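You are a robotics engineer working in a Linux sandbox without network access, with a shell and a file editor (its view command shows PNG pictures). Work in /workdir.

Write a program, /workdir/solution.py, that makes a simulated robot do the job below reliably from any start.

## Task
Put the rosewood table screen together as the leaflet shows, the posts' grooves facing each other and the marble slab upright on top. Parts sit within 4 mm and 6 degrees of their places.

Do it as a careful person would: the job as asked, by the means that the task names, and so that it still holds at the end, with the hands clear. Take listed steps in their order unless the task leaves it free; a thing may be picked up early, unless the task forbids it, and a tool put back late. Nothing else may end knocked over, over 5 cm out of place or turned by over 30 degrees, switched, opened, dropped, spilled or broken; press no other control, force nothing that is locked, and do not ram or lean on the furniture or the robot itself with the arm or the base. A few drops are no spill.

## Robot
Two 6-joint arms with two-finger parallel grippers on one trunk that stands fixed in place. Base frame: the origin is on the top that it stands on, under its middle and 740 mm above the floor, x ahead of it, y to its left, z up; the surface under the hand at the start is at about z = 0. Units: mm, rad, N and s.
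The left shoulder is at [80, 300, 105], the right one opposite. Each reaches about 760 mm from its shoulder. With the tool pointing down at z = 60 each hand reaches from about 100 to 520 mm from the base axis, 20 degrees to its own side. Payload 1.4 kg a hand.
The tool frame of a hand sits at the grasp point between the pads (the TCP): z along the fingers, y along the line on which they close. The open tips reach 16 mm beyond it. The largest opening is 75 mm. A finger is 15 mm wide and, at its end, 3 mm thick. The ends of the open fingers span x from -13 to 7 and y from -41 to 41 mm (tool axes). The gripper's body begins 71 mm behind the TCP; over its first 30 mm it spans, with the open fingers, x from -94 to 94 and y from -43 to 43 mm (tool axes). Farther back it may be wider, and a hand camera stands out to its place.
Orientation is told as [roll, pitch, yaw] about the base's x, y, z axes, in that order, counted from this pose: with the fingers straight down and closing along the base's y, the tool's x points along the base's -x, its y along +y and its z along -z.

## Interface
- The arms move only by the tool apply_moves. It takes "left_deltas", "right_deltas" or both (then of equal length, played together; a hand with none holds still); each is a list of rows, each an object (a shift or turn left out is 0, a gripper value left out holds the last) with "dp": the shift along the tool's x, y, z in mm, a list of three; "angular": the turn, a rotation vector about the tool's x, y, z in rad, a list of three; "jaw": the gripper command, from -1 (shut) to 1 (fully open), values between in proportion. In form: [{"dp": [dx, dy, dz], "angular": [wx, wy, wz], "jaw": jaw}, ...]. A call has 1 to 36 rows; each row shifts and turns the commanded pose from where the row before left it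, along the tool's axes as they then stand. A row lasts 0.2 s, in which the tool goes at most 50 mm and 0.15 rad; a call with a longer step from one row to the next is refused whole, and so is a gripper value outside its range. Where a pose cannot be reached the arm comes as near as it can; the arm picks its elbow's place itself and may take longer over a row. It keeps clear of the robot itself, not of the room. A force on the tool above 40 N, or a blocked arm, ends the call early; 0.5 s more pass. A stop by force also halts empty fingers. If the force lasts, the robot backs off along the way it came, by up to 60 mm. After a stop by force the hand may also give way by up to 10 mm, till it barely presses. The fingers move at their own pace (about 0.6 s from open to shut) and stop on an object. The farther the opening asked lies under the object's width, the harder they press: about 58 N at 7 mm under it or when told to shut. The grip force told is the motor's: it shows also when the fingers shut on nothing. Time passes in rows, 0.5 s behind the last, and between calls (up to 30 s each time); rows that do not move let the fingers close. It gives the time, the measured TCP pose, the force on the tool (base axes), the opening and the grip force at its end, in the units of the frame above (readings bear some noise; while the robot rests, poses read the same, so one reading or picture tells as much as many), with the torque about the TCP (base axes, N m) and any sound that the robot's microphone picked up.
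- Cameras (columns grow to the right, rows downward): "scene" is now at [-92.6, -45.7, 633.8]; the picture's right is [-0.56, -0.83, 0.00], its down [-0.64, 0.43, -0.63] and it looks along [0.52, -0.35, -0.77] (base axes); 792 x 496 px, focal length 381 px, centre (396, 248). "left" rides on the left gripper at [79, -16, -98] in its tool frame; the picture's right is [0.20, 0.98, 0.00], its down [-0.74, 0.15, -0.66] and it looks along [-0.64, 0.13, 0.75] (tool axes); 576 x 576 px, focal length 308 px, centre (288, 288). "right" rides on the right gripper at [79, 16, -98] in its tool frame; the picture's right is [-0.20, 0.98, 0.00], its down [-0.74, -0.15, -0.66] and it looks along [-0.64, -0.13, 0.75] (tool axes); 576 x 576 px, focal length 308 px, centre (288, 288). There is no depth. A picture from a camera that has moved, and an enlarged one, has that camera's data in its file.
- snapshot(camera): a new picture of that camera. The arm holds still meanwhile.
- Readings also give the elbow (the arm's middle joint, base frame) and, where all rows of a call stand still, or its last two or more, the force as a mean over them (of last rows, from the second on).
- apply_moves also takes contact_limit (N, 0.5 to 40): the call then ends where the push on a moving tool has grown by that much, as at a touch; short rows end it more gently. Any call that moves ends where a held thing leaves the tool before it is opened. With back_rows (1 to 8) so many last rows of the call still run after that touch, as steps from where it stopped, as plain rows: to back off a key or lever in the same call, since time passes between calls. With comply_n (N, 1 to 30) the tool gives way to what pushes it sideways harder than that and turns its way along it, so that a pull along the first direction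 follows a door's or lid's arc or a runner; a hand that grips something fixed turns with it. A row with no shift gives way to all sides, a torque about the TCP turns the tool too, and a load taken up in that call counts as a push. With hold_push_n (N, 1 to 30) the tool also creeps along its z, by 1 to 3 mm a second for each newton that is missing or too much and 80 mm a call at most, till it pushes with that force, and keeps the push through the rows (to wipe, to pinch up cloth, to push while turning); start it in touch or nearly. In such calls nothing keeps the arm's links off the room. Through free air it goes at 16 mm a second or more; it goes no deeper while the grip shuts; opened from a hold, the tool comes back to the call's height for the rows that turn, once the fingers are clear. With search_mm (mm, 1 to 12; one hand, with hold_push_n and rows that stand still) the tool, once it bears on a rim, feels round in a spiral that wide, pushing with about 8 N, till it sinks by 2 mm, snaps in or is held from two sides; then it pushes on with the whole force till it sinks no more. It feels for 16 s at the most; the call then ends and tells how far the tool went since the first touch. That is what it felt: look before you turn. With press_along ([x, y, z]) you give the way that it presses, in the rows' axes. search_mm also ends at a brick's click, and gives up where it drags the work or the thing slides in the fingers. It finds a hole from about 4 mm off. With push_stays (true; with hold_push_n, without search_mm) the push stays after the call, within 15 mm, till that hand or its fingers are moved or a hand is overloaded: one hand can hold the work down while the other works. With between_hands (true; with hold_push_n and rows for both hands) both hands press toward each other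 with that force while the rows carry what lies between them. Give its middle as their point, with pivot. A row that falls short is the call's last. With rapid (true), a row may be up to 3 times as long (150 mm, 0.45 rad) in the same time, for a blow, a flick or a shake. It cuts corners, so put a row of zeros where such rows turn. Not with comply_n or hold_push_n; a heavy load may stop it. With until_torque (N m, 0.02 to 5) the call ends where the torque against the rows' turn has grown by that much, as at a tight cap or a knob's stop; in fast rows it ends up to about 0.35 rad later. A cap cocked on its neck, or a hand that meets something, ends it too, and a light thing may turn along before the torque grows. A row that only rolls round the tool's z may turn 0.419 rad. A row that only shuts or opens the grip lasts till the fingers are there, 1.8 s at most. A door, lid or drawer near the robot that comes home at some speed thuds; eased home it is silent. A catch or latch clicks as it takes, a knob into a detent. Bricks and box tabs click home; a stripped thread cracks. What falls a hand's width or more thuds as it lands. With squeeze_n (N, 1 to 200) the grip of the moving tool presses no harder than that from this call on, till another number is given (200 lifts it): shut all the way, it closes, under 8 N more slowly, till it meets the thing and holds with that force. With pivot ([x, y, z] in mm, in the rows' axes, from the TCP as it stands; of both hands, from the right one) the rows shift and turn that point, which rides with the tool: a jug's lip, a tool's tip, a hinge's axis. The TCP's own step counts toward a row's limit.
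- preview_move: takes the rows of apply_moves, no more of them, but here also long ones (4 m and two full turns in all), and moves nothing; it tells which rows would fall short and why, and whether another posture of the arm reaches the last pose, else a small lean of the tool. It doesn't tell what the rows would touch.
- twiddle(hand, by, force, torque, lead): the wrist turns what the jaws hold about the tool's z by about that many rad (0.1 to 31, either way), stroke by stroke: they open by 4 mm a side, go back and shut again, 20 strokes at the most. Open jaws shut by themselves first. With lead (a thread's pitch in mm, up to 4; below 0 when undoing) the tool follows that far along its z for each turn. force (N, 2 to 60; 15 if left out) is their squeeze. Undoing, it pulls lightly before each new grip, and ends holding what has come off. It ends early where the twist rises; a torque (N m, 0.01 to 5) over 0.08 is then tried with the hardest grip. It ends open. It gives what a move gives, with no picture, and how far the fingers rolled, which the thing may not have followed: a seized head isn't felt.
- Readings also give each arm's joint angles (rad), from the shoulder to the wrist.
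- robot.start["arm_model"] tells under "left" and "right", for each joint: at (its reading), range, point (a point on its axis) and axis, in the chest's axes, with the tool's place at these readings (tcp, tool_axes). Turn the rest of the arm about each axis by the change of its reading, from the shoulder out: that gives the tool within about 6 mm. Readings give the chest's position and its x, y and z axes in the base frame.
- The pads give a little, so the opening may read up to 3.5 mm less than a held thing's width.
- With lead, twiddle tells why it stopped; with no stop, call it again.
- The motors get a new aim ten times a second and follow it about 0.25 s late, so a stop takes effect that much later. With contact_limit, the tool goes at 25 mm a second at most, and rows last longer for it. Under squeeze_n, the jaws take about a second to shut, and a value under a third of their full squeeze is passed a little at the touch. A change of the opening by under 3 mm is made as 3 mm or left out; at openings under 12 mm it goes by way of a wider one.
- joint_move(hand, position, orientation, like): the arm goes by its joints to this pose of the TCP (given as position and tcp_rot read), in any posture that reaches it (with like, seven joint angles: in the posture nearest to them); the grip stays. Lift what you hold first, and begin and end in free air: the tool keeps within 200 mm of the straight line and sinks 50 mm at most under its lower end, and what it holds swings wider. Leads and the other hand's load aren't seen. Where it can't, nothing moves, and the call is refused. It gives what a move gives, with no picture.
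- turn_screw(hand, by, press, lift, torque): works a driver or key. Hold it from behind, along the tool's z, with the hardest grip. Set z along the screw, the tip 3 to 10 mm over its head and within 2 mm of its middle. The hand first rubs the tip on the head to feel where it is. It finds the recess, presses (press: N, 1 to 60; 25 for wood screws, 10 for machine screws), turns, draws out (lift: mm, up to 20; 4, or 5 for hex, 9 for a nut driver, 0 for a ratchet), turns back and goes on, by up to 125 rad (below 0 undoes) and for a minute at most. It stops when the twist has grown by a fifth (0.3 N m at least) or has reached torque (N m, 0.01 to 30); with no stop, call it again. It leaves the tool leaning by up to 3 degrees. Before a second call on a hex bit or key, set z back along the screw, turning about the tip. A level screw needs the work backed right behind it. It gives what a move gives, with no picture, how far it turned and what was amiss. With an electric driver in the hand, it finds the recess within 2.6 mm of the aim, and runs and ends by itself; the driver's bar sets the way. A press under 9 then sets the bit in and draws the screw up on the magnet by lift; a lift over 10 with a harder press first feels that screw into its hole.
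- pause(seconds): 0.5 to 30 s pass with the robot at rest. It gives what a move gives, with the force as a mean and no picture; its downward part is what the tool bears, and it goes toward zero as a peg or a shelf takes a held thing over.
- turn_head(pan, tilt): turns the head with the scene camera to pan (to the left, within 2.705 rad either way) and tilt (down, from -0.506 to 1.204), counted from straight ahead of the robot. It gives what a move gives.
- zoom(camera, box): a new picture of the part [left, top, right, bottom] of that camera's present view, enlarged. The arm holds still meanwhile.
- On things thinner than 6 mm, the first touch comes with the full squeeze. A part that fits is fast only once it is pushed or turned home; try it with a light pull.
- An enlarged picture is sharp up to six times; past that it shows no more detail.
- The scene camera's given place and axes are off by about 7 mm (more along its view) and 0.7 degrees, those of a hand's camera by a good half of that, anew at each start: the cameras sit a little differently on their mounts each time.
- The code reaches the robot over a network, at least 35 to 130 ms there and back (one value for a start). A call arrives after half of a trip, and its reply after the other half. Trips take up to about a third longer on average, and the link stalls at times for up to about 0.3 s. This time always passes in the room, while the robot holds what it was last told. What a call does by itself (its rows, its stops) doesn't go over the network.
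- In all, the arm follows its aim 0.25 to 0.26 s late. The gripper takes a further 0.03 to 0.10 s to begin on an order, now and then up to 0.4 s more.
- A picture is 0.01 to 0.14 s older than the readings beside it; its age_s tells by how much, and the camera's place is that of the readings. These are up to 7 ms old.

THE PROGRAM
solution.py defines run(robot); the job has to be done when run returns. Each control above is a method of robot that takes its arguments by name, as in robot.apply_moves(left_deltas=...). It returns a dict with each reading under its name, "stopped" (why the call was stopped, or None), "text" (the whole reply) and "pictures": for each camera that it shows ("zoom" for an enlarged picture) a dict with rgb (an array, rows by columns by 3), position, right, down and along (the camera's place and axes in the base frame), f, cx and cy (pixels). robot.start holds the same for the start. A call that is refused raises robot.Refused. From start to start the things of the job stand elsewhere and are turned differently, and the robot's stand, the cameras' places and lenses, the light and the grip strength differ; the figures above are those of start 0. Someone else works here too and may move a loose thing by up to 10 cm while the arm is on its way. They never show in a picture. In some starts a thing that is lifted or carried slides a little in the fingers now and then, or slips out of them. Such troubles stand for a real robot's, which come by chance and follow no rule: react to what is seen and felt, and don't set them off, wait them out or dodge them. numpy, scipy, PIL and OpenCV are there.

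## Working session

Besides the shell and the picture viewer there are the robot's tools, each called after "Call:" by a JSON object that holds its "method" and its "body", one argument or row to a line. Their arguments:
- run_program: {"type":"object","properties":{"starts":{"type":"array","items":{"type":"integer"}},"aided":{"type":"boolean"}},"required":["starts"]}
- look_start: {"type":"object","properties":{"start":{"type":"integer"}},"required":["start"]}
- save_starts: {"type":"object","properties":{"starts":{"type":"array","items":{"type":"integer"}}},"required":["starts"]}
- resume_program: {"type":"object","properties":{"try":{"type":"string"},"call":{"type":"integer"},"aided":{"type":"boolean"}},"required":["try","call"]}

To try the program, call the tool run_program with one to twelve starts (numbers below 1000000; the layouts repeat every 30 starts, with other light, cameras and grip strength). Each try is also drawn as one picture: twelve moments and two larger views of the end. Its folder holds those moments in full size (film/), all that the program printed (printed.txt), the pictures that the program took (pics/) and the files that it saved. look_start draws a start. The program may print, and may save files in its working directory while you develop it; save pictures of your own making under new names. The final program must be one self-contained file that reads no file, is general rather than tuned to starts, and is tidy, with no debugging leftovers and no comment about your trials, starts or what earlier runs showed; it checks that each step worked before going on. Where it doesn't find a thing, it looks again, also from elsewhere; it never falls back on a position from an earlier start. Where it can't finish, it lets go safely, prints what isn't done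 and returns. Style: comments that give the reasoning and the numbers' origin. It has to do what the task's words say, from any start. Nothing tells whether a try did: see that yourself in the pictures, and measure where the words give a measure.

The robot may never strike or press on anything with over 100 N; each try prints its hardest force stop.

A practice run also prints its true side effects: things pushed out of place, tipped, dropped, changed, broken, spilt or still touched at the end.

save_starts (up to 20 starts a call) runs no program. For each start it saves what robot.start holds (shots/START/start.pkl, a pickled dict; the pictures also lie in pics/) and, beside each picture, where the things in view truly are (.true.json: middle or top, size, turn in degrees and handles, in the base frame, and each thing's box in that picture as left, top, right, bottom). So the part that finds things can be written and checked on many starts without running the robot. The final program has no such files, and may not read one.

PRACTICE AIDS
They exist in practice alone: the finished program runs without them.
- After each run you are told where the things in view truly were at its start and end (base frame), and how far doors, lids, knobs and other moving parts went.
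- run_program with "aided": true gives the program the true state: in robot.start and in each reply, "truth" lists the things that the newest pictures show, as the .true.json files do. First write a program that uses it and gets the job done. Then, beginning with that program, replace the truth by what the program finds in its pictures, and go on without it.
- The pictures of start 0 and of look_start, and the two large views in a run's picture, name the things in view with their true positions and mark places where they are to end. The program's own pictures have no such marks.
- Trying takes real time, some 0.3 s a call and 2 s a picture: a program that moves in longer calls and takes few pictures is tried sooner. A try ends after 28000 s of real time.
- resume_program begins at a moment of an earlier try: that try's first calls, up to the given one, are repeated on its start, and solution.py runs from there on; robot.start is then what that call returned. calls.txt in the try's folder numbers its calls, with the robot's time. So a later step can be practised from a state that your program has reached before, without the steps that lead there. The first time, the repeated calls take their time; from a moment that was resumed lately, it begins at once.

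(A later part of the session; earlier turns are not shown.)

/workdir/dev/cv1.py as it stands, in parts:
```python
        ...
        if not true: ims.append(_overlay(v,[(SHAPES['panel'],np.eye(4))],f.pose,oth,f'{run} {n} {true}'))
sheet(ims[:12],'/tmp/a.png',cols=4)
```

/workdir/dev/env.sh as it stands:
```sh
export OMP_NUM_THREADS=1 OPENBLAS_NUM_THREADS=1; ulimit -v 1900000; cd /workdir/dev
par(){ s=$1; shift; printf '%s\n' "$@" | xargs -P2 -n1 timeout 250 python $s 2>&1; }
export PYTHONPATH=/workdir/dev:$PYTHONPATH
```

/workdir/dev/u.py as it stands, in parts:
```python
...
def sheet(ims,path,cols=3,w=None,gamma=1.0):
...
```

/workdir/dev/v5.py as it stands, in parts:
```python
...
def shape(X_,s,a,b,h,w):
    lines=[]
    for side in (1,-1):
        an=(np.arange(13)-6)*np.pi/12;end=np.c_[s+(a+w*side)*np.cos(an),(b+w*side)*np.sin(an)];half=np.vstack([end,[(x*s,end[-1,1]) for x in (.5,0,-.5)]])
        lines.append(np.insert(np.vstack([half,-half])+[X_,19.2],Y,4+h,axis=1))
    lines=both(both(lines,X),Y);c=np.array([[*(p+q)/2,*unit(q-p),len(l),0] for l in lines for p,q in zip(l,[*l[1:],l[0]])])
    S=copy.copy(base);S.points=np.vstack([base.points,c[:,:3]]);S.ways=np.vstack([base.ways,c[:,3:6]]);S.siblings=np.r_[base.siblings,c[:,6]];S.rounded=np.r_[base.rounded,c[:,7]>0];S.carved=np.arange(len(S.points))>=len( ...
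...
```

View /workdir/runs/079_start228/film.png

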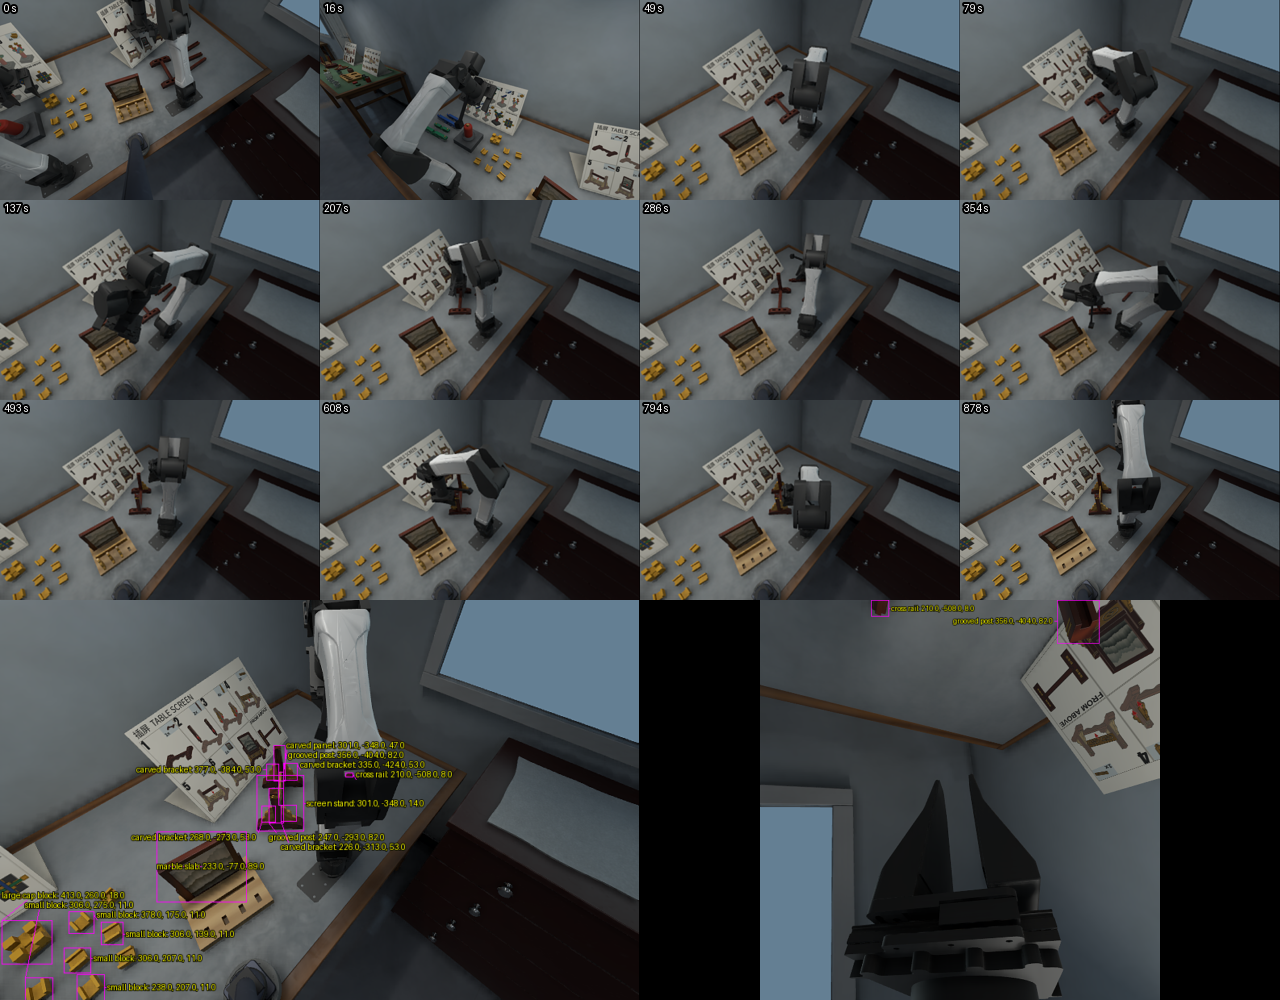

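```bash
cd /workdir/dev; . ./env.sh; cat u.py | head -30; ls ../runs/079_start226/pics/*.png | xargs -n1 basename | tr '\n' ' '
```

```text
import cv2, numpy as np
def sheet(ims,path,cols=3,w=None,gamma=1.0):
    ims=[np.asarray(i) for i in ims]
    if w: ims=[cv2.resize(i,(w,int(i.shape[0]*w/i.shape[1])),interpolation=cv2.INTER_AREA) for i in ims]
    H=max(i.shape[0] for i in ims);W=max(i.shape[1] for i in ims);rows=(len(ims)+cols-1)//cols
    o=np.zeros((H*rows,W*cols,3),np.uint8)
    for k,i in enumerate(ims): o[k//cols*H:k//cols*H+i.shape[0],k%cols*W:k%cols*W+i.shape[1]]=i
    if gamma!=1: o=(255*(o/255.)**gamma).astype(np.uint8)
    cv2.imwrite(path,o[...,::-1])
000_left.png 000_right.png 000_scene.png 004_right.png 009_left.png 011_scene.png 013_scene.png 014_zoom.png 015_zoom.png 017_scene.png 018_zoom.png 020_scene.png 021_zoom.png 022_zoom.png 024_scene.png 025_zoom.png 027_scene.png 028_zoom.png 030_scene.png 031_zoom.png 032_zoom.png 033_zoom.png 035_scene.png 036_zoom.png 038_scene.png 039_zoom.png 040_zoom.png 045_left.png 046_zoom.png 047_zoom.png 048_zoom.png 049_zoom.png 050_zoom.png 052_zoom.png 058_right.png 059_zoom.png 068_right.png 072_right.png 076_right.png 080_right.png 083_right.png 087_right.png 092_zoom.png 094_zoom.png 101_right.png 104_zoom.png 107_zoom.png 114_zoom.png 119_zoom.png 121_zoom.png 128_zoom.png 133_right.png 134_zoom.png 136_right.png 137_zoom.png 140_zoom.png 141_right.png 142_zoom.png 152_right.png 158_zoom.png 160_zoom.png 166_zoom.png 171_zoom.png 173_zoom.png 175_zoom.png 176_zoom.png 191_zoom.png 197_zoom.png 200_zoom.png 206_zoom.png 207_zoom.png 209_zoom.png 214_zoom.png 216_zoom.png 219_zoom.png 220_zoom.png 230_zoom.png 236_right.png 238_right.png 245_zoom.png 251_zoom.png 253_zoom.png 256_zoom.png 257_zoom.png 268_zoom.png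 275_zoom.png 277_zoom.png 283_zoom.png 288_zoom.png 291_zoom.png 293_zoom.png 294_zoom.png 302_zoom.png 308_left.png 312_left.png 315_left.png 320_left.png 323_left.png 327_left.png 331_zoom.png 333_zoom.png 339_zoom.png 344_zoom.png 346_zoom.png 349_zoom.png 350_zoom.png 358_zoom.png 367_zoom.png 369_right.png 375_zoom.png 380_zoom.png 382_zoom.png 385_zoom.png 386_zoom.png 393_zoom.png 397_zoom.png 399_zoom.png 406_zoom.png 410_zoom.png 412_zoom.png 417_zoom.png 418_zoom.png 427_zoom.png 432_right.png 435_right.png 441_zoom.png 442_zoom.png 446_zoom.png 448_zoom.png 450_zoom.png 451_zoom.png 468_zoom.png 472_scene.png 473_zoom.png 474_zoom.png 476_scene.png 477_zoom.png 481_left.png 482_zoom.png 486_zoom.png 490_zoom.png 492_zoom.png 502_zoom.png 503_zoom.png 507_zoom.png 509_zoom.png 512_zoom.png 513_zoom.png 529_zoom.png 533_scene.png 534_zoom.png 535_zoom.png 539_left.png 540_zoom.png 544_zoom.png 548_left.png 550_left.png 557_zoom.png 558_zoom.png 562_zoom.png 563_zoom.png 565_zoom.png 566_zoom.png 570_zoom.png 571_zoom.png 572_zoom.png 576_zoom.png 577_zoom.png 598_left.png 602_zoom.png 603_zoom.png 606_left.png 607_zoom.png 610_zoom.png 
```

```bash
cd /workdir/dev; . ./env.sh; python - <<'E'
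import cv2
from u import sheet
d='/workdir/runs/079_start226/pics/'
import glob
L=[21,22,25,28,31,32,33,36,39,40,46,47,48,49,50,52]
ims=[]
for n in L:
    im=cv2.imread(glob.glob(d+'%03d_*.png'%n)[0])[...,::-1].copy(); im=cv2.resize(im,(400,int(400*im.shape[0]/im.shape[1])),interpolation=cv2.INTER_AREA); cv2.putText(im,str(n),(3,14),0,0.5,(255,255,0),1); ims.append(im)
sheet(ims,'/tmp/a.png',cols=4,gamma=0.6)
L=[152,158,160,166,171,173,175,176,191,197,200,206,207,209,214,216,219,220,230,245]
ims=[]
for n in L:
    im=cv2.imread(glob.glob(d+'%03d_*.png'%n)[0])[...,::-1].copy(); im=cv2.resize(im,(330,int(330*im.shape[0]/im.shape[1])),interpolation=cv2.INTER_AREA); cv2.putText(im,str(n),(3,14),0,0.5,(255,255,0),1); ims.append(im)
sheet(ims,'/tmp/b.png',cols=5,gamma=0.6)
E
```

```text
(no output)
```

View /tmp/a.png

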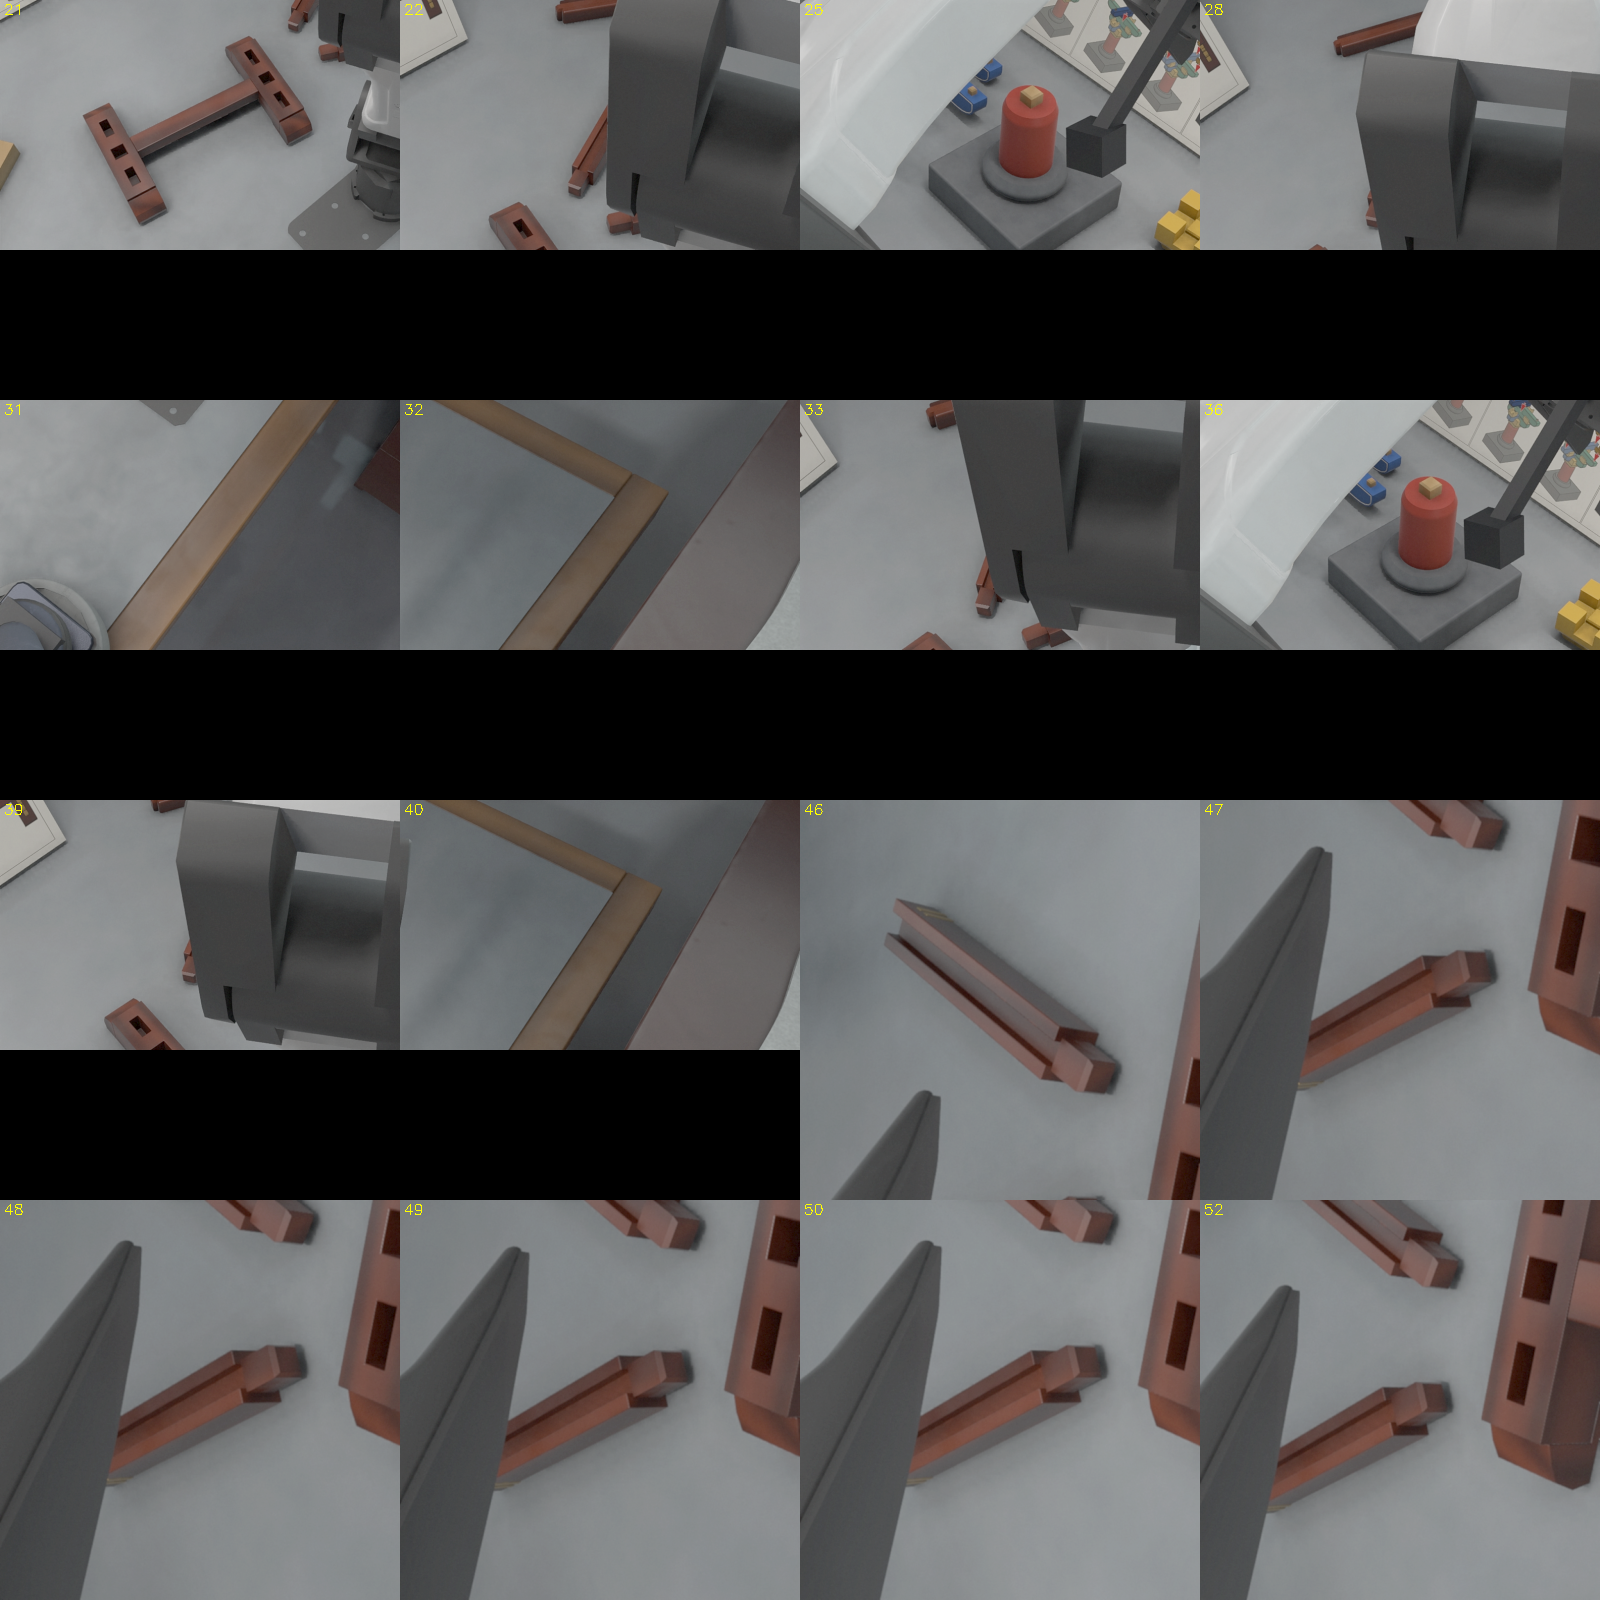

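View /tmp/b.png

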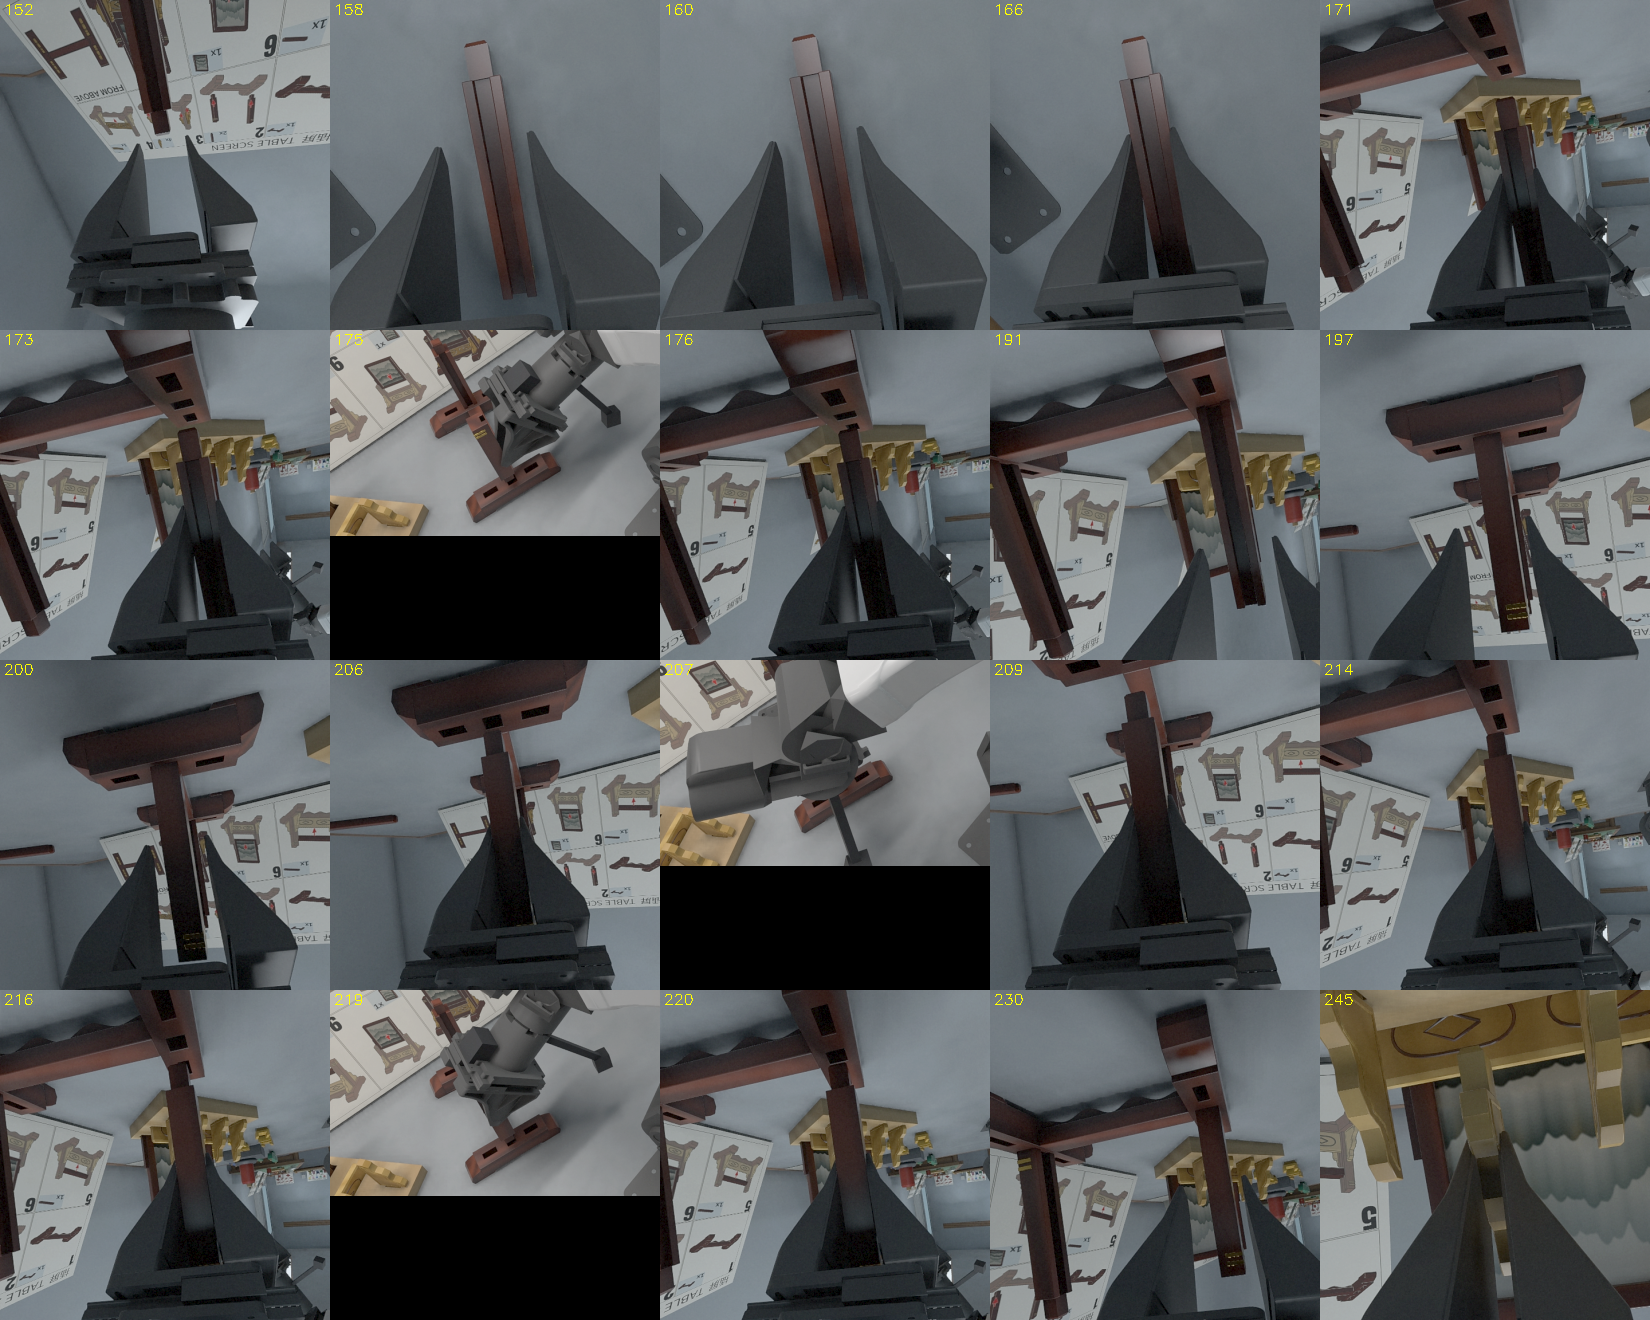

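```bash
cd /workdir/dev; . ./env.sh; python - <<'E'
import cv2
from u import sheet
d='/workdir/runs/079_start226/pics/'
import glob
L=[45,58,59,92,94,101,104,107,114,119,121,128,133,134,136,137,140,141,142,152]
ims=[]
for n in L:
    im=cv2.imread(glob.glob(d+'%03d_*.png'%n)[0])[...,::-1].copy(); im=cv2.resize(im,(330,int(330*im.shape[0]/im.shape[1])),interpolation=cv2.INTER_AREA); cv2.putText(im,str(n),(3,14),0,0.5,(255,255,0),1); ims.append(im)
sheet(ims,'/tmp/b.png',cols=5,gamma=0.6)
E
cat ../src/e_vision.py
```

```text
# ---------------------------------------------------------------------------------------------
# Seeing: fitting edge models to pictures, and searching pictures by colour
# ---------------------------------------------------------------------------------------------

Edges = namedtuple('Edges', 'points ways weights siblings air carved')
Fit = namedtuple('Fit', 'pose information support shown edges')
MODEL_ERROR = 0.2      # mm by which one edge of a model may be off, all along it
HALO = 0.2             # mm by which blur and rounded corners widen or narrow a whole outline
PIXEL_ERROR = 0.4      # scatter of a single sample of an edge


def camera_pose(picture):
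    axes = np.array([picture['right'], picture['down'], picture['along']], float).T
    return make_pose(Rotation.from_matrix(axes).as_matrix(), picture['position'])


class View:
    """One picture, taken by the camera that is this node of the belief.

    A whole picture is mostly grey table and wall; an enlarged one is told what grey looks like.
    """

    def __init__(self, camera, picture, grey=None):
        self.camera, self.rgb = camera, picture['rgb'].astype(np.float32)
        self.grey = np.maximum(np.median(self.rgb[::4, ::4], (0, 1)), 1) if grey is None else grey
        self.focal = picture['f']
        self.middle = np.array([picture['cx'], picture['cy']]) - 0.5    # pixel centres are whole
        self.size = np.array(self.rgb.shape[1::-1])
        red, green, blue = np.moveaxis(self.rgb, 2, 0)
        # Rosewood in glare is as bright as the table, so colour differences count as edges too.
        channels = np.dstack([(red + green + blue) / 3, 1.2 * (red - green), 0.8 * (green - blue)])
        self.channels = cv2.GaussianBlur(channels, (0, 0), 0.8)

    def project(self, points):
        """Pixels of points given in the camera's frame."""
        return self.middle + self.focal * points[..., :2] / np.maximum(points[..., 2:], 1.0)

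    def covers(self, points, border=4):
        pixels = self.project(points)
        return ((pixels > border) & (pixels < self.size - 1 - border)).all(-1) & (points[..., 2] > 20)

    def normals(self, pose, edges):
        """Pixels of the edge samples, the edges' unit normals there, and pixels per mm."""
        points = apply(pose, edges.points)
        pixels = self.project(points)
        along = unit(self.project(apply(pose, edges.points + 0.2 * edges.ways)) - pixels)
        return pixels, along[:, ::-1] * [-1, 1], self.focal / np.maximum(points[:, 2], 1.0)

    def motion(self, pose, points):
        """Sideways motion of the points, in mm as the camera sees it, for each twist of the pose."""
        seen = apply(pose, points)
        across = (np.eye(3)[:2] - (seen[:, :2] / seen[:, 2:])[..., None] * np.eye(3)[2]) @ pose[:3, :3]
        return np.concatenate([across, np.cross(points[:, None], across)], 2)

    def nearest_edges(self, pixels, normals, reach):
        """The clearest edge within about `reach` pixels along each normal: pixel, clarity 0..1."""
        offsets = np.arange(-np.ceil(2.5 * reach + 1), np.ceil(2.5 * reach + 1) + 0.1, 0.5)
        profile = 0
        for beside in (-2.0, 0.0, 2.0):
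            line = (pixels + beside * normals[:, ::-1] * [-1, 1])[:, None]
            line = (line + offsets[:, None] * normals[:, None]).astype(np.float32)
            profile = profile + cv2.remap(self.channels, line, None, cv2.INTER_LINEAR,
                                          borderMode=cv2.BORDER_REPLICATE) / 3
        slope = np.linalg.norm(profile[:, 4:] - profile[:, :-4], axis=2) / 2
        before, at, after, offsets = slope[:, :-2], slope[:, 1:-1], slope[:, 2:], offsets[3:-3]
        peaks = np.where((at > after) & (at >= before), at, 0)
        best = np.arange(len(at)), (np.sqrt(peaks) * np.exp(-0.5 * (offsets / reach) ** 2)).argmax(1)
        bend = np.minimum(before[best] - 2 * at[best] + after[best], -1e-6)
        offset = offsets[best[1]] + np.clip(0.25 * (before[best] - after[best]) / bend, -0.25, 0.25)
        # A slope of 2.5 grey levels a pixel stands well out of the cameras' grain.
        return pixels + offset[:, None] * normals, peaks[best] ** 2 / (peaks[best] ** 2 + 2.5 ** 2)

    def colour(self, name):
        """How much each pixel looks like a material, from its ratios to the picture's grey."""
        logs = np.log((cv2.GaussianBlur(self.rgb, (0, 0), 0.8) / self.grey + 0.08) / 1.08)
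        red, yellow = logs[..., 0] - logs[..., 1], logs[..., :2].mean(2) - logs[..., 2]

        def ramp(value, low, high):
            return np.clip((value - low) / (high - low), 0, 1)

        # The grey table stays within 0.05 of 0; rosewood has red >= 0.1 even in glare and less
        # yellow than red; the pale woods have about twice as much yellow as red.
        if name == 'rosewood':
            return ramp(red, 0.03, 0.11) * ramp(1.3 * red - yellow, -0.08, 0.0)
        if name == 'boxwood':
            return ramp(yellow, 0.12, 0.25) * ramp(yellow - 1.4 * red, 0.0, 0.08)
        return ramp(logs.mean(2) + 2 * np.clip(yellow, 0, 0.15), 0.0, 1.1) * ramp(-yellow, -0.3, -0.2)    # paper


def edge_maps(channels, factor, border):
    """Soft maps of a picture's edges in eight directions, shrunk by a factor and given a border."""
    small = cv2.resize(channels, None, fx=factor, fy=factor, interpolation=cv2.INTER_AREA)
    small = cv2.GaussianBlur(small, (0, 0), 0.9)
    across, down = cv2.Sobel(small, -1, 1, 0) / 8, cv2.Sobel(small, -1, 0, 1) / 8
    slopes = [np.linalg.norm(across * np.cos(a) + down * np.sin(a), axis=2)
              for a in np.arange(8, dtype=np.float32) * np.float32(np.pi / 8)]
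    return [np.pad(np.tanh(np.maximum(slopes[k] - 0.5 * slopes[k - 4], 0) / 3), border) for k in range(8)]


def map_of(normals):
    """Which of the eight maps has the edges with these normals."""
    return np.round(np.arctan2(normals[:, 1], normals[:, 0]) / (np.pi / 8)).astype(int) % 8


def visible_edges(view, members, pose, others):
    """The edge samples that should show, and the share of the model's own that this is.

    `members` are shapes with their poses in one rigid frame, whose pose before the camera is
    `pose`; `others` are bodies with their poses before the camera, and a margin for each.
    """
    parts, total = [], 0
    for shape, place in members:
        shown, air = shape.seen_from(inverse(pose @ place)[:3, 3])
        total += shown.sum()
        seen = apply(pose @ place, shape.points)
        shown &= view.covers(seen)
        seen -= 0.5 * unit(seen)
        mates = [(body, pose @ at, 0.0) for body, at in members if at is not place]
        for body, at, margin in mates + others:
            back = inverse(at)
            shown[shown] = ~body.hides(back[:3, 3], apply(back, seen[shown]), margin)
        parts.append((apply(place, shape.points[shown]), shape.ways[shown] @ place[:3, :3].T,
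                      np.where(air[shown], 1.0, 0.5), shape.siblings[shown], air[shown], shape.carved[shown]))
    edges = Edges(*map(np.concatenate, zip(*parts)))
    return edges, len(edges.points) / max(total, 1)


def likely_poses(view, edges, pose, cov, count=3):
    """Poses, among those that the covariance allows, whose edges lie on edges of the picture.

    Mostly the model is just shifted in the picture, so every shift is tried; the changes of its
    look are covered by random draws.
    """
    edges = Edges(*(field[::len(edges.points) // 130 + 1] for field in edges))
    motion = view.motion(pose, edges.points)
    common = motion.mean(0)
    scale = np.median(view.normals(pose, edges)[2])
    shifts = common @ cov @ common.T + 0.5 * np.eye(2)
    warp = np.sqrt(np.einsum('nik,kl,nil->', motion - common, cov, motion - common) / len(motion))
    factor = min(1.0, 1.6 / scale, 22 / (scale * np.sqrt(np.trace(shifts))))
    reach = int(2.8 * np.sqrt(shifts.diagonal().max()) * scale * factor) + 1
    maps = edge_maps(view.channels, factor, reach)
    steps = np.arange(-reach, reach + 1) / (scale * factor)
    steps = np.dstack(np.meshgrid(steps, steps))
    unlikely = 0.006 * np.einsum('yxi,ij,yxj->yx', steps, np.linalg.inv(shifts), steps)
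    follow = cov @ common.T @ np.linalg.inv(shifts)    # the likeliest twist for a shift
    random = np.random.default_rng(0)
    draws = random.multivariate_normal(np.zeros(6), 1.5 * cov, int(np.clip(10 * warp ** 2, 1, 90)))
    draws[0] = 0
    found = []
    for draw in draws - draws @ (follow @ common).T:
        pixels, normals, _ = view.normals(pose @ twist(draw), edges)
        score = np.zeros(unlikely.shape, np.float32)
        for (x, y), k, weight in zip(((pixels + 0.5) * factor).astype(int), map_of(normals), edges.weights):
            patch = maps[k][y:y + 2 * reach + 1, x:x + 2 * reach + 1]
            if x >= 0 and y >= 0 and patch.shape == score.shape:
                score += patch if weight == 1 else weight * patch
        score = score / edges.weights.sum() - unlikely
        for _ in range(2):
            y, x = np.unravel_index(score.argmax(), score.shape)
            found.append((score[y, x], motion @ draw + steps[y, x]))
            score[max(y - 2, 0):y + 3, max(x - 2, 0):x + 3] = -1
    chosen = []
    for _, moved in sorted(found, key=lambda item: -item[0]):
        if len(chosen) < count and all(np.linalg.norm(moved - other, axis=1).mean() > 1.5 for other in chosen):
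            chosen.append(moved)
    rates = motion.reshape(-1, 6)
    solve = np.linalg.solve(np.eye(6) + cov @ rates.T @ rates / 10, cov @ rates.T / 10)
    return [pose @ twist(solve @ moved.ravel()) for moved in chosen]


def refine(view, edges, pose, expected, cov, reaches):
    """Pull the model onto the nearest edges, which are sought within ever fewer mm.

    The halo is fitted as a seventh unknown, or a thin part's width would pass for its distance.
    """
    prior, halo = np.linalg.inv(np.pad(cov, (0, 1)) + np.diag([0] * 6 + [HALO ** 2])), 0.0
    for reach in reaches:
        pixels, normals, scale = view.normals(pose, edges)
        reach = max(reach * np.median(scale), 0.9)
        targets, clarity = view.nearest_edges(pixels, normals, reach)
        # The samples of one edge share its model error, so together they count as two.
        variance = (PIXEL_ERROR / scale) ** 2 + MODEL_ERROR ** 2 * np.maximum(edges.siblings / 2, 1)
        for _ in range(3):
            miss = ((targets - view.project(apply(pose, edges.points))) * normals).sum(1) - halo * edges.air * scale
            agree = edges.weights * clarity / (1 + (miss / reach) ** 2) ** 2
            rates = np.c_[np.einsum('ni,nik->nk', normals, view.motion(pose, edges.points)), edges.air]
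            weighted = rates.T * (agree / variance)
            information = weighted @ rates
            pull = weighted @ (miss / scale) + prior @ np.r_[untwist(inverse(pose) @ expected), -halo]
            step = np.linalg.solve(information + prior, pull)
            pose, halo = pose @ twist(step[:6]), halo + step[6]
    information -= np.outer(information[6], information[6]) / (information + prior)[6, 6]
    return pose, information[:6, :6], agree.sum() / edges.weights.sum()


def fit_model(view, members, expected, cov, others):
    """Fit the members, as one rigid body, near their expected pose; None if too little shows."""
    cov = cov + spread(0.05, 0.02)
    edges, _ = visible_edges(view, members, expected, others)
    if len(edges.points) < 20:
        return None
    motion = view.motion(expected, edges.points)
    doubt = np.sqrt(np.einsum('nik,kl,nil->', motion, cov, motion) / len(motion))
    starts = [expected] + (likely_poses(view, edges, expected, cov) if doubt > 0.8 else [])

    def merit(result):
        off = untwist(inverse(expected) @ result[0])
        return result[2] - 0.003 * off @ np.linalg.solve(cov, off)

    pose = max((refine(view, edges, start, expected, cov, (min(doubt, 1.6), 1.0, 0.6))
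                for start in starts), key=merit)[0]
    edges, shown = visible_edges(view, members, pose, others)
    if len(edges.points) < 20:
        return None
    return Fit(*refine(view, edges, pose, expected, cov, (0.6, 0.45, 0.4)), shown, edges)


def agreement(view, pose, edges, reach=0.6):
    """How clearly the picture has an edge within about so many mm of each sample, from 0 to 1."""
    pixels, normals, scale = view.normals(pose, edges)
    reach = max(reach * np.median(scale), 0.9)
    targets, clarity = view.nearest_edges(pixels, normals, reach)
    return clarity / (1 + (((targets - pixels) * normals).sum(1) / reach) ** 2) ** 2


def slide_of(view, shape, pose):
    """How far a tall thing has slid down along its long edges, which leaves only its ends to tell."""
    def evidence(slide):
        slid = pose @ shift(z=-slide)
        edges, _ = visible_edges(view, [(shape, np.eye(4))], slid, [])
        ends = Edges(*(field[np.abs(edges.ways[:, 1]) > 0.9] for field in edges))
        return (agreement(view, slid, ends, 1.2) - 0.3).sum() if len(ends.points) else 0.0

    found = {slide: evidence(slide) for slide in np.arange(0, 24.0)}
    slide = max(found, key=found.get)
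    return slide if slide > 1 and found[slide] > max(found[0] + 1.5, 0.8) else 0.0


def outdoes(view, fit, other):
    """Whether a fit explains the picture clearly better than another of the same model.

    Short of a great gain, only the edges that the two put in different places have a say: along
    the line of sight a pose can stray by several millimetres and gain 0.1 on all the rest.
    """
    pixels, normals, scale = view.normals(fit.pose, fit.edges)
    apart = np.abs(((view.normals(other.pose, fit.edges)[0] - pixels) * normals).sum(1)) > 0.8 * scale
    gains = agreement(view, fit.pose, fit.edges) - agreement(view, other.pose, fit.edges) - 0.1
    gain = (fit.edges.weights * gains)[apart].sum()
    return fit.support > other.support + (0.0 if gain > 2.5 else 0.16)


def probes(kind, rest):
    """Points that have the thing's colour, and pairs of points of which at least one has not."""
    random = np.random.default_rng(0)
    if kind == 'leaflet':
        # The blank margin of its face, and the air beside it.
        face = turn(X, -np.arctan2(*LEAFLET_TOP))
        height = np.hypot(*LEAFLET_TOP)
        rim = [(x, 0, z, 0, 0, sign) for x in np.linspace(-190, 190, 9) for z, sign in ((0, -1), (height, 1))]
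        rim += [(210 * sign, 0, z, sign, 0, 0) for z in np.linspace(20, height - 20, 9) for sign in (-1, 1)]
        rim = random.permutation(np.array(rim))
        outside = apply(face, rim[:, :3] + 10 * rim[:, 3:])
        return apply(face, rim[:, :3] - 8 * rim[:, 3:]), outside, outside
    shape = SHAPES[kind]
    corners = apply(rest, shape.corners)
    cloud = random.uniform(corners.min(0) - [12, 12, 0], corners.max(0) + [12, 12, 0], (6000, 3))
    own = apply(inverse(rest), cloud)
    inside = cloud[shape.holds(own, -2.5)][:36]
    skin = apply(rest, shape.skin)
    away = np.linalg.norm(cloud[:1500, None, :2] - skin[::3, :2], axis=2).min(1)
    ring = cloud[:1500][(away > 7) & (away < 11)] * [1, 1, 0]
    # As many at the ends as along the sides, or the table's wooden rim would pass for a post.
    bearings = np.arctan2(*(ring[:, :2] / np.abs(ring[:, :2]).max(0)).T)
    ring = ring[np.cos(bearings - np.arange(36)[:, None] * 137.5 * DEG).argmax(1)]
    # Seen at a slant the thing covers the table behind it, but not the air above that spot.
    return inside, ring, ring + [0, 0, corners[:, 2].max()]


def silhouettes(view, eye, bodies, grow):
    """Mask of the pixels that these bodies (with poses in the base frame) cover."""
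    mask = np.zeros(view.rgb.shape[:2], np.uint8)
    for body, pose in bodies:
        for solid in body.solids:
            seen = apply(inverse(eye) @ pose, solid)
            if (seen[:, 2] > 20).sum() >= 3:
                outline = cv2.convexHull(view.project(seen[seen[:, 2] > 20]).astype(np.int32))
                cv2.fillConvexPoly(mask, outline, 1)
                cv2.polylines(mask, [outline], True, 1, 2 * grow + 1)
    return mask > 0


def colour_match(view, shape, pose, others):
    """How well a thing's colour fills its outline and ends there: 1 at best, 0 by chance.

    The poses of the thing and of the other bodies are in the camera's frame.
    """
    looks, free = view.colour(shape.colour), ~silhouettes(view, np.eye(4), others, 2)
    own, wider = (silhouettes(view, np.eye(4), [(shape, pose)], int(grow * view.focal / pose[2, 3])) for grow in (0, 6))
    inside, beside = looks[own & free], looks[wider & ~own & free]
    return (inside.sum() + 1) / (inside.size + 1) - beside.sum() / (beside.size + 1)


def ends_show(view, shape, pose, others):
    """Whether both ends of a long thing are in sight, and its colour stops at them.

    Only the ends tell a post from the rail or from the table's wooden rim, and its top from its foot.
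    """
    looks, free = view.colour(shape.colour), ~silhouettes(view, np.eye(4), others, 2)
    way = 15 * np.eye(3)[np.ptp(shape.corners, axis=0).argmax()]
    own, *slid = (silhouettes(view, np.eye(4), [(shape, pose @ shift(*k * way))], 1) for k in (0, 1, -1))
    ends = [(free[own & ~back], looks[on & ~own & free]) for on, back in (slid, slid[::-1])]
    return view.covers(apply(pose, shape.corners)).all() and all(
        tip.sum() > 0.5 * tip.size and beyond.sum() <= 0.5 * beyond.size for tip, beyond in ends)


def moments_of(outline):
    """Area, centroid and covariance of what lies within an outline."""
    m = cv2.moments(outline.astype(np.float32))
    area = max(m['m00'], 1e-9)
    first, second = [m['m10'], m['m01']], [[m['mu20'], m['mu11']], [m['mu11'], m['mu02']]]
    return area, np.array(first) / area, np.array(second) / area


def carved_faces(view):
    """Poses before the camera at which the panel's ovals would match a pair of thin dark rings."""
    bright = view.channels[..., 0]
    dark = bright < 0.85 * cv2.morphologyEx(bright, cv2.MORPH_CLOSE, np.ones((13, 13)))
    outlines, tree = cv2.findContours(dark.astype(np.uint8), cv2.RETR_CCOMP, cv2.CHAIN_APPROX_SIMPLE)
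    rings = [moments_of(outline) for k, outline in enumerate(outlines) if tree[0, k, 2] >= 0
             and cv2.contourArea(outline) > max(0.92 * cv2.contourArea(cv2.convexHull(outline)), 300)]

    def marks(rings):
        """Points that stay the same in a slanted view: on the line between the rings, and farthest off it."""
        along = unit(rings[1][1] - rings[0][1])
        across = along[::-1] * [-1, 1]
        return np.array([middle + sign * reach for _, middle, cov in rings for sign in (1, -1) for reach in (
            along / np.sqrt(along @ np.linalg.solve(cov, along)), cov @ across / np.sqrt(across @ cov @ across))])

    model = np.insert(marks([moments_of(oval(1) + [x, 0]) for x in (-OVAL_X, OVAL_X)]), Z, 0, axis=1)
    for pair in itertools.combinations(rings, 2):
        _, turns, shifts, errors = cv2.solvePnPGeneric(model, (marks(pair) - view.middle) / view.focal, np.eye(3), None,
                                                       flags=cv2.SOLVEPNP_IPPE)
        for rotation, place, error in zip(turns, shifts, errors):
            if error * place[2] < 0.6:
                yield twist(np.vstack([place, rotation])[:, 0]) @ turn(X, np.pi) @ shift(z=-8) @ FLAT


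def lookup(view, eye, image, points, default):
    """The image's values at points of the base frame; the default outside the picture."""
    seen = apply(inverse(eye), points)
    x, y = np.moveaxis(np.clip(view.project(seen) + 0.5, 0, view.size - 1).astype(int), -1, 0)
    return np.where(view.covers(seen, 0), image[y, x], default)


def carving_shows(view, pose, others):
    """Whether the panel's ovals show as thin dark lines, as they do from a slant of 10 degrees on."""
    face = 4.1 * np.sign(inverse(pose)[Y, 3])
    lines = apply(pose, np.array([[np.insert(point + [x, PANEL_HEIGHT / 2], Y, face) for x in (-OVAL_X, OVAL_X)
                                   for point in oval(side)] for side in (-5, -2, -1, 0, 1, 2, 5)]))
    shown = view.covers(lines).all(0)
    for body, at in others:
        shown &= ~body.hides(inverse(at)[:3, 3], apply(inverse(at), lines[3]))
    bright = lookup(view, np.eye(4), view.channels[..., 0], lines, 0)[:, shown]
    # The line has some 0.6 of the brightness on either side of it.
    return (bright[1:-1].min(0) < 0.85 * bright[[0, -1]].min(0)).sum() > 0.35 * shown.sum() + 4


def search(view, eye, covered, kind, rest):
    """Places on the table where the colours fit the thing lying as `rest`: (score, pose), best first.

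    Pixels that are `covered` by something known count neither for nor against it.
    """
    unknown = 0.3
    looks = np.where(covered, unknown, view.colour(SHAPES[kind].colour))
    inside, low, high = probes(kind, rest)
    # Cell and angle are such that a probe moves by less than its distance from the outline.
    cell = {'leaflet': 10, 'holder': 6}.get(kind, 4)
    yaws = np.arange(0, 2 * np.pi, 1.4 * cell / SHAPES[kind].radius)
    spots = np.mgrid[-50:680:cell, -690:690:cell, 0:1].reshape(3, -1).T.astype(float)
    anchor = inside[np.linalg.norm(inside[:, :2], axis=1).argmin()] * [1, 1, 0]
    spots = spots[lookup(view, eye, looks, spots + [0, 0, inside[:, 2].min() + 4], 0) > 0.45]
    spots, turns = spots.repeat(len(yaws), 0), np.tile(np.arange(len(yaws)), len(spots))
    turned = [apply(turn(Z, yaws), points - anchor) for points in (inside, low, high)]
    for count, keep in ((4, 30000), (12, 3000), (36, 300)):
        on, near, above = (lookup(view, eye, looks, spots[:, None] + points[turns, :count], unknown)
                           for points in turned)
        score = on.mean(1) - np.minimum(near, above).mean(1)
        best = np.argsort(-score)[:keep]
        spots, turns, score = spots[best], turns[best], score[best]
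    found = []
    for spot, k, value in zip(spots, turns, score):
        pose = shift(*spot) @ turn(Z, yaws[k]) @ shift(*-anchor) @ rest
        centre = pose[:3] @ [*SHAPES[kind].centre, 1]
        if all(np.linalg.norm(centre - other) > 0.35 * SHAPES[kind].radius for _, _, other in found):
            found.append((value, pose, centre))
    return [(value, pose) for value, pose, _ in found]
```

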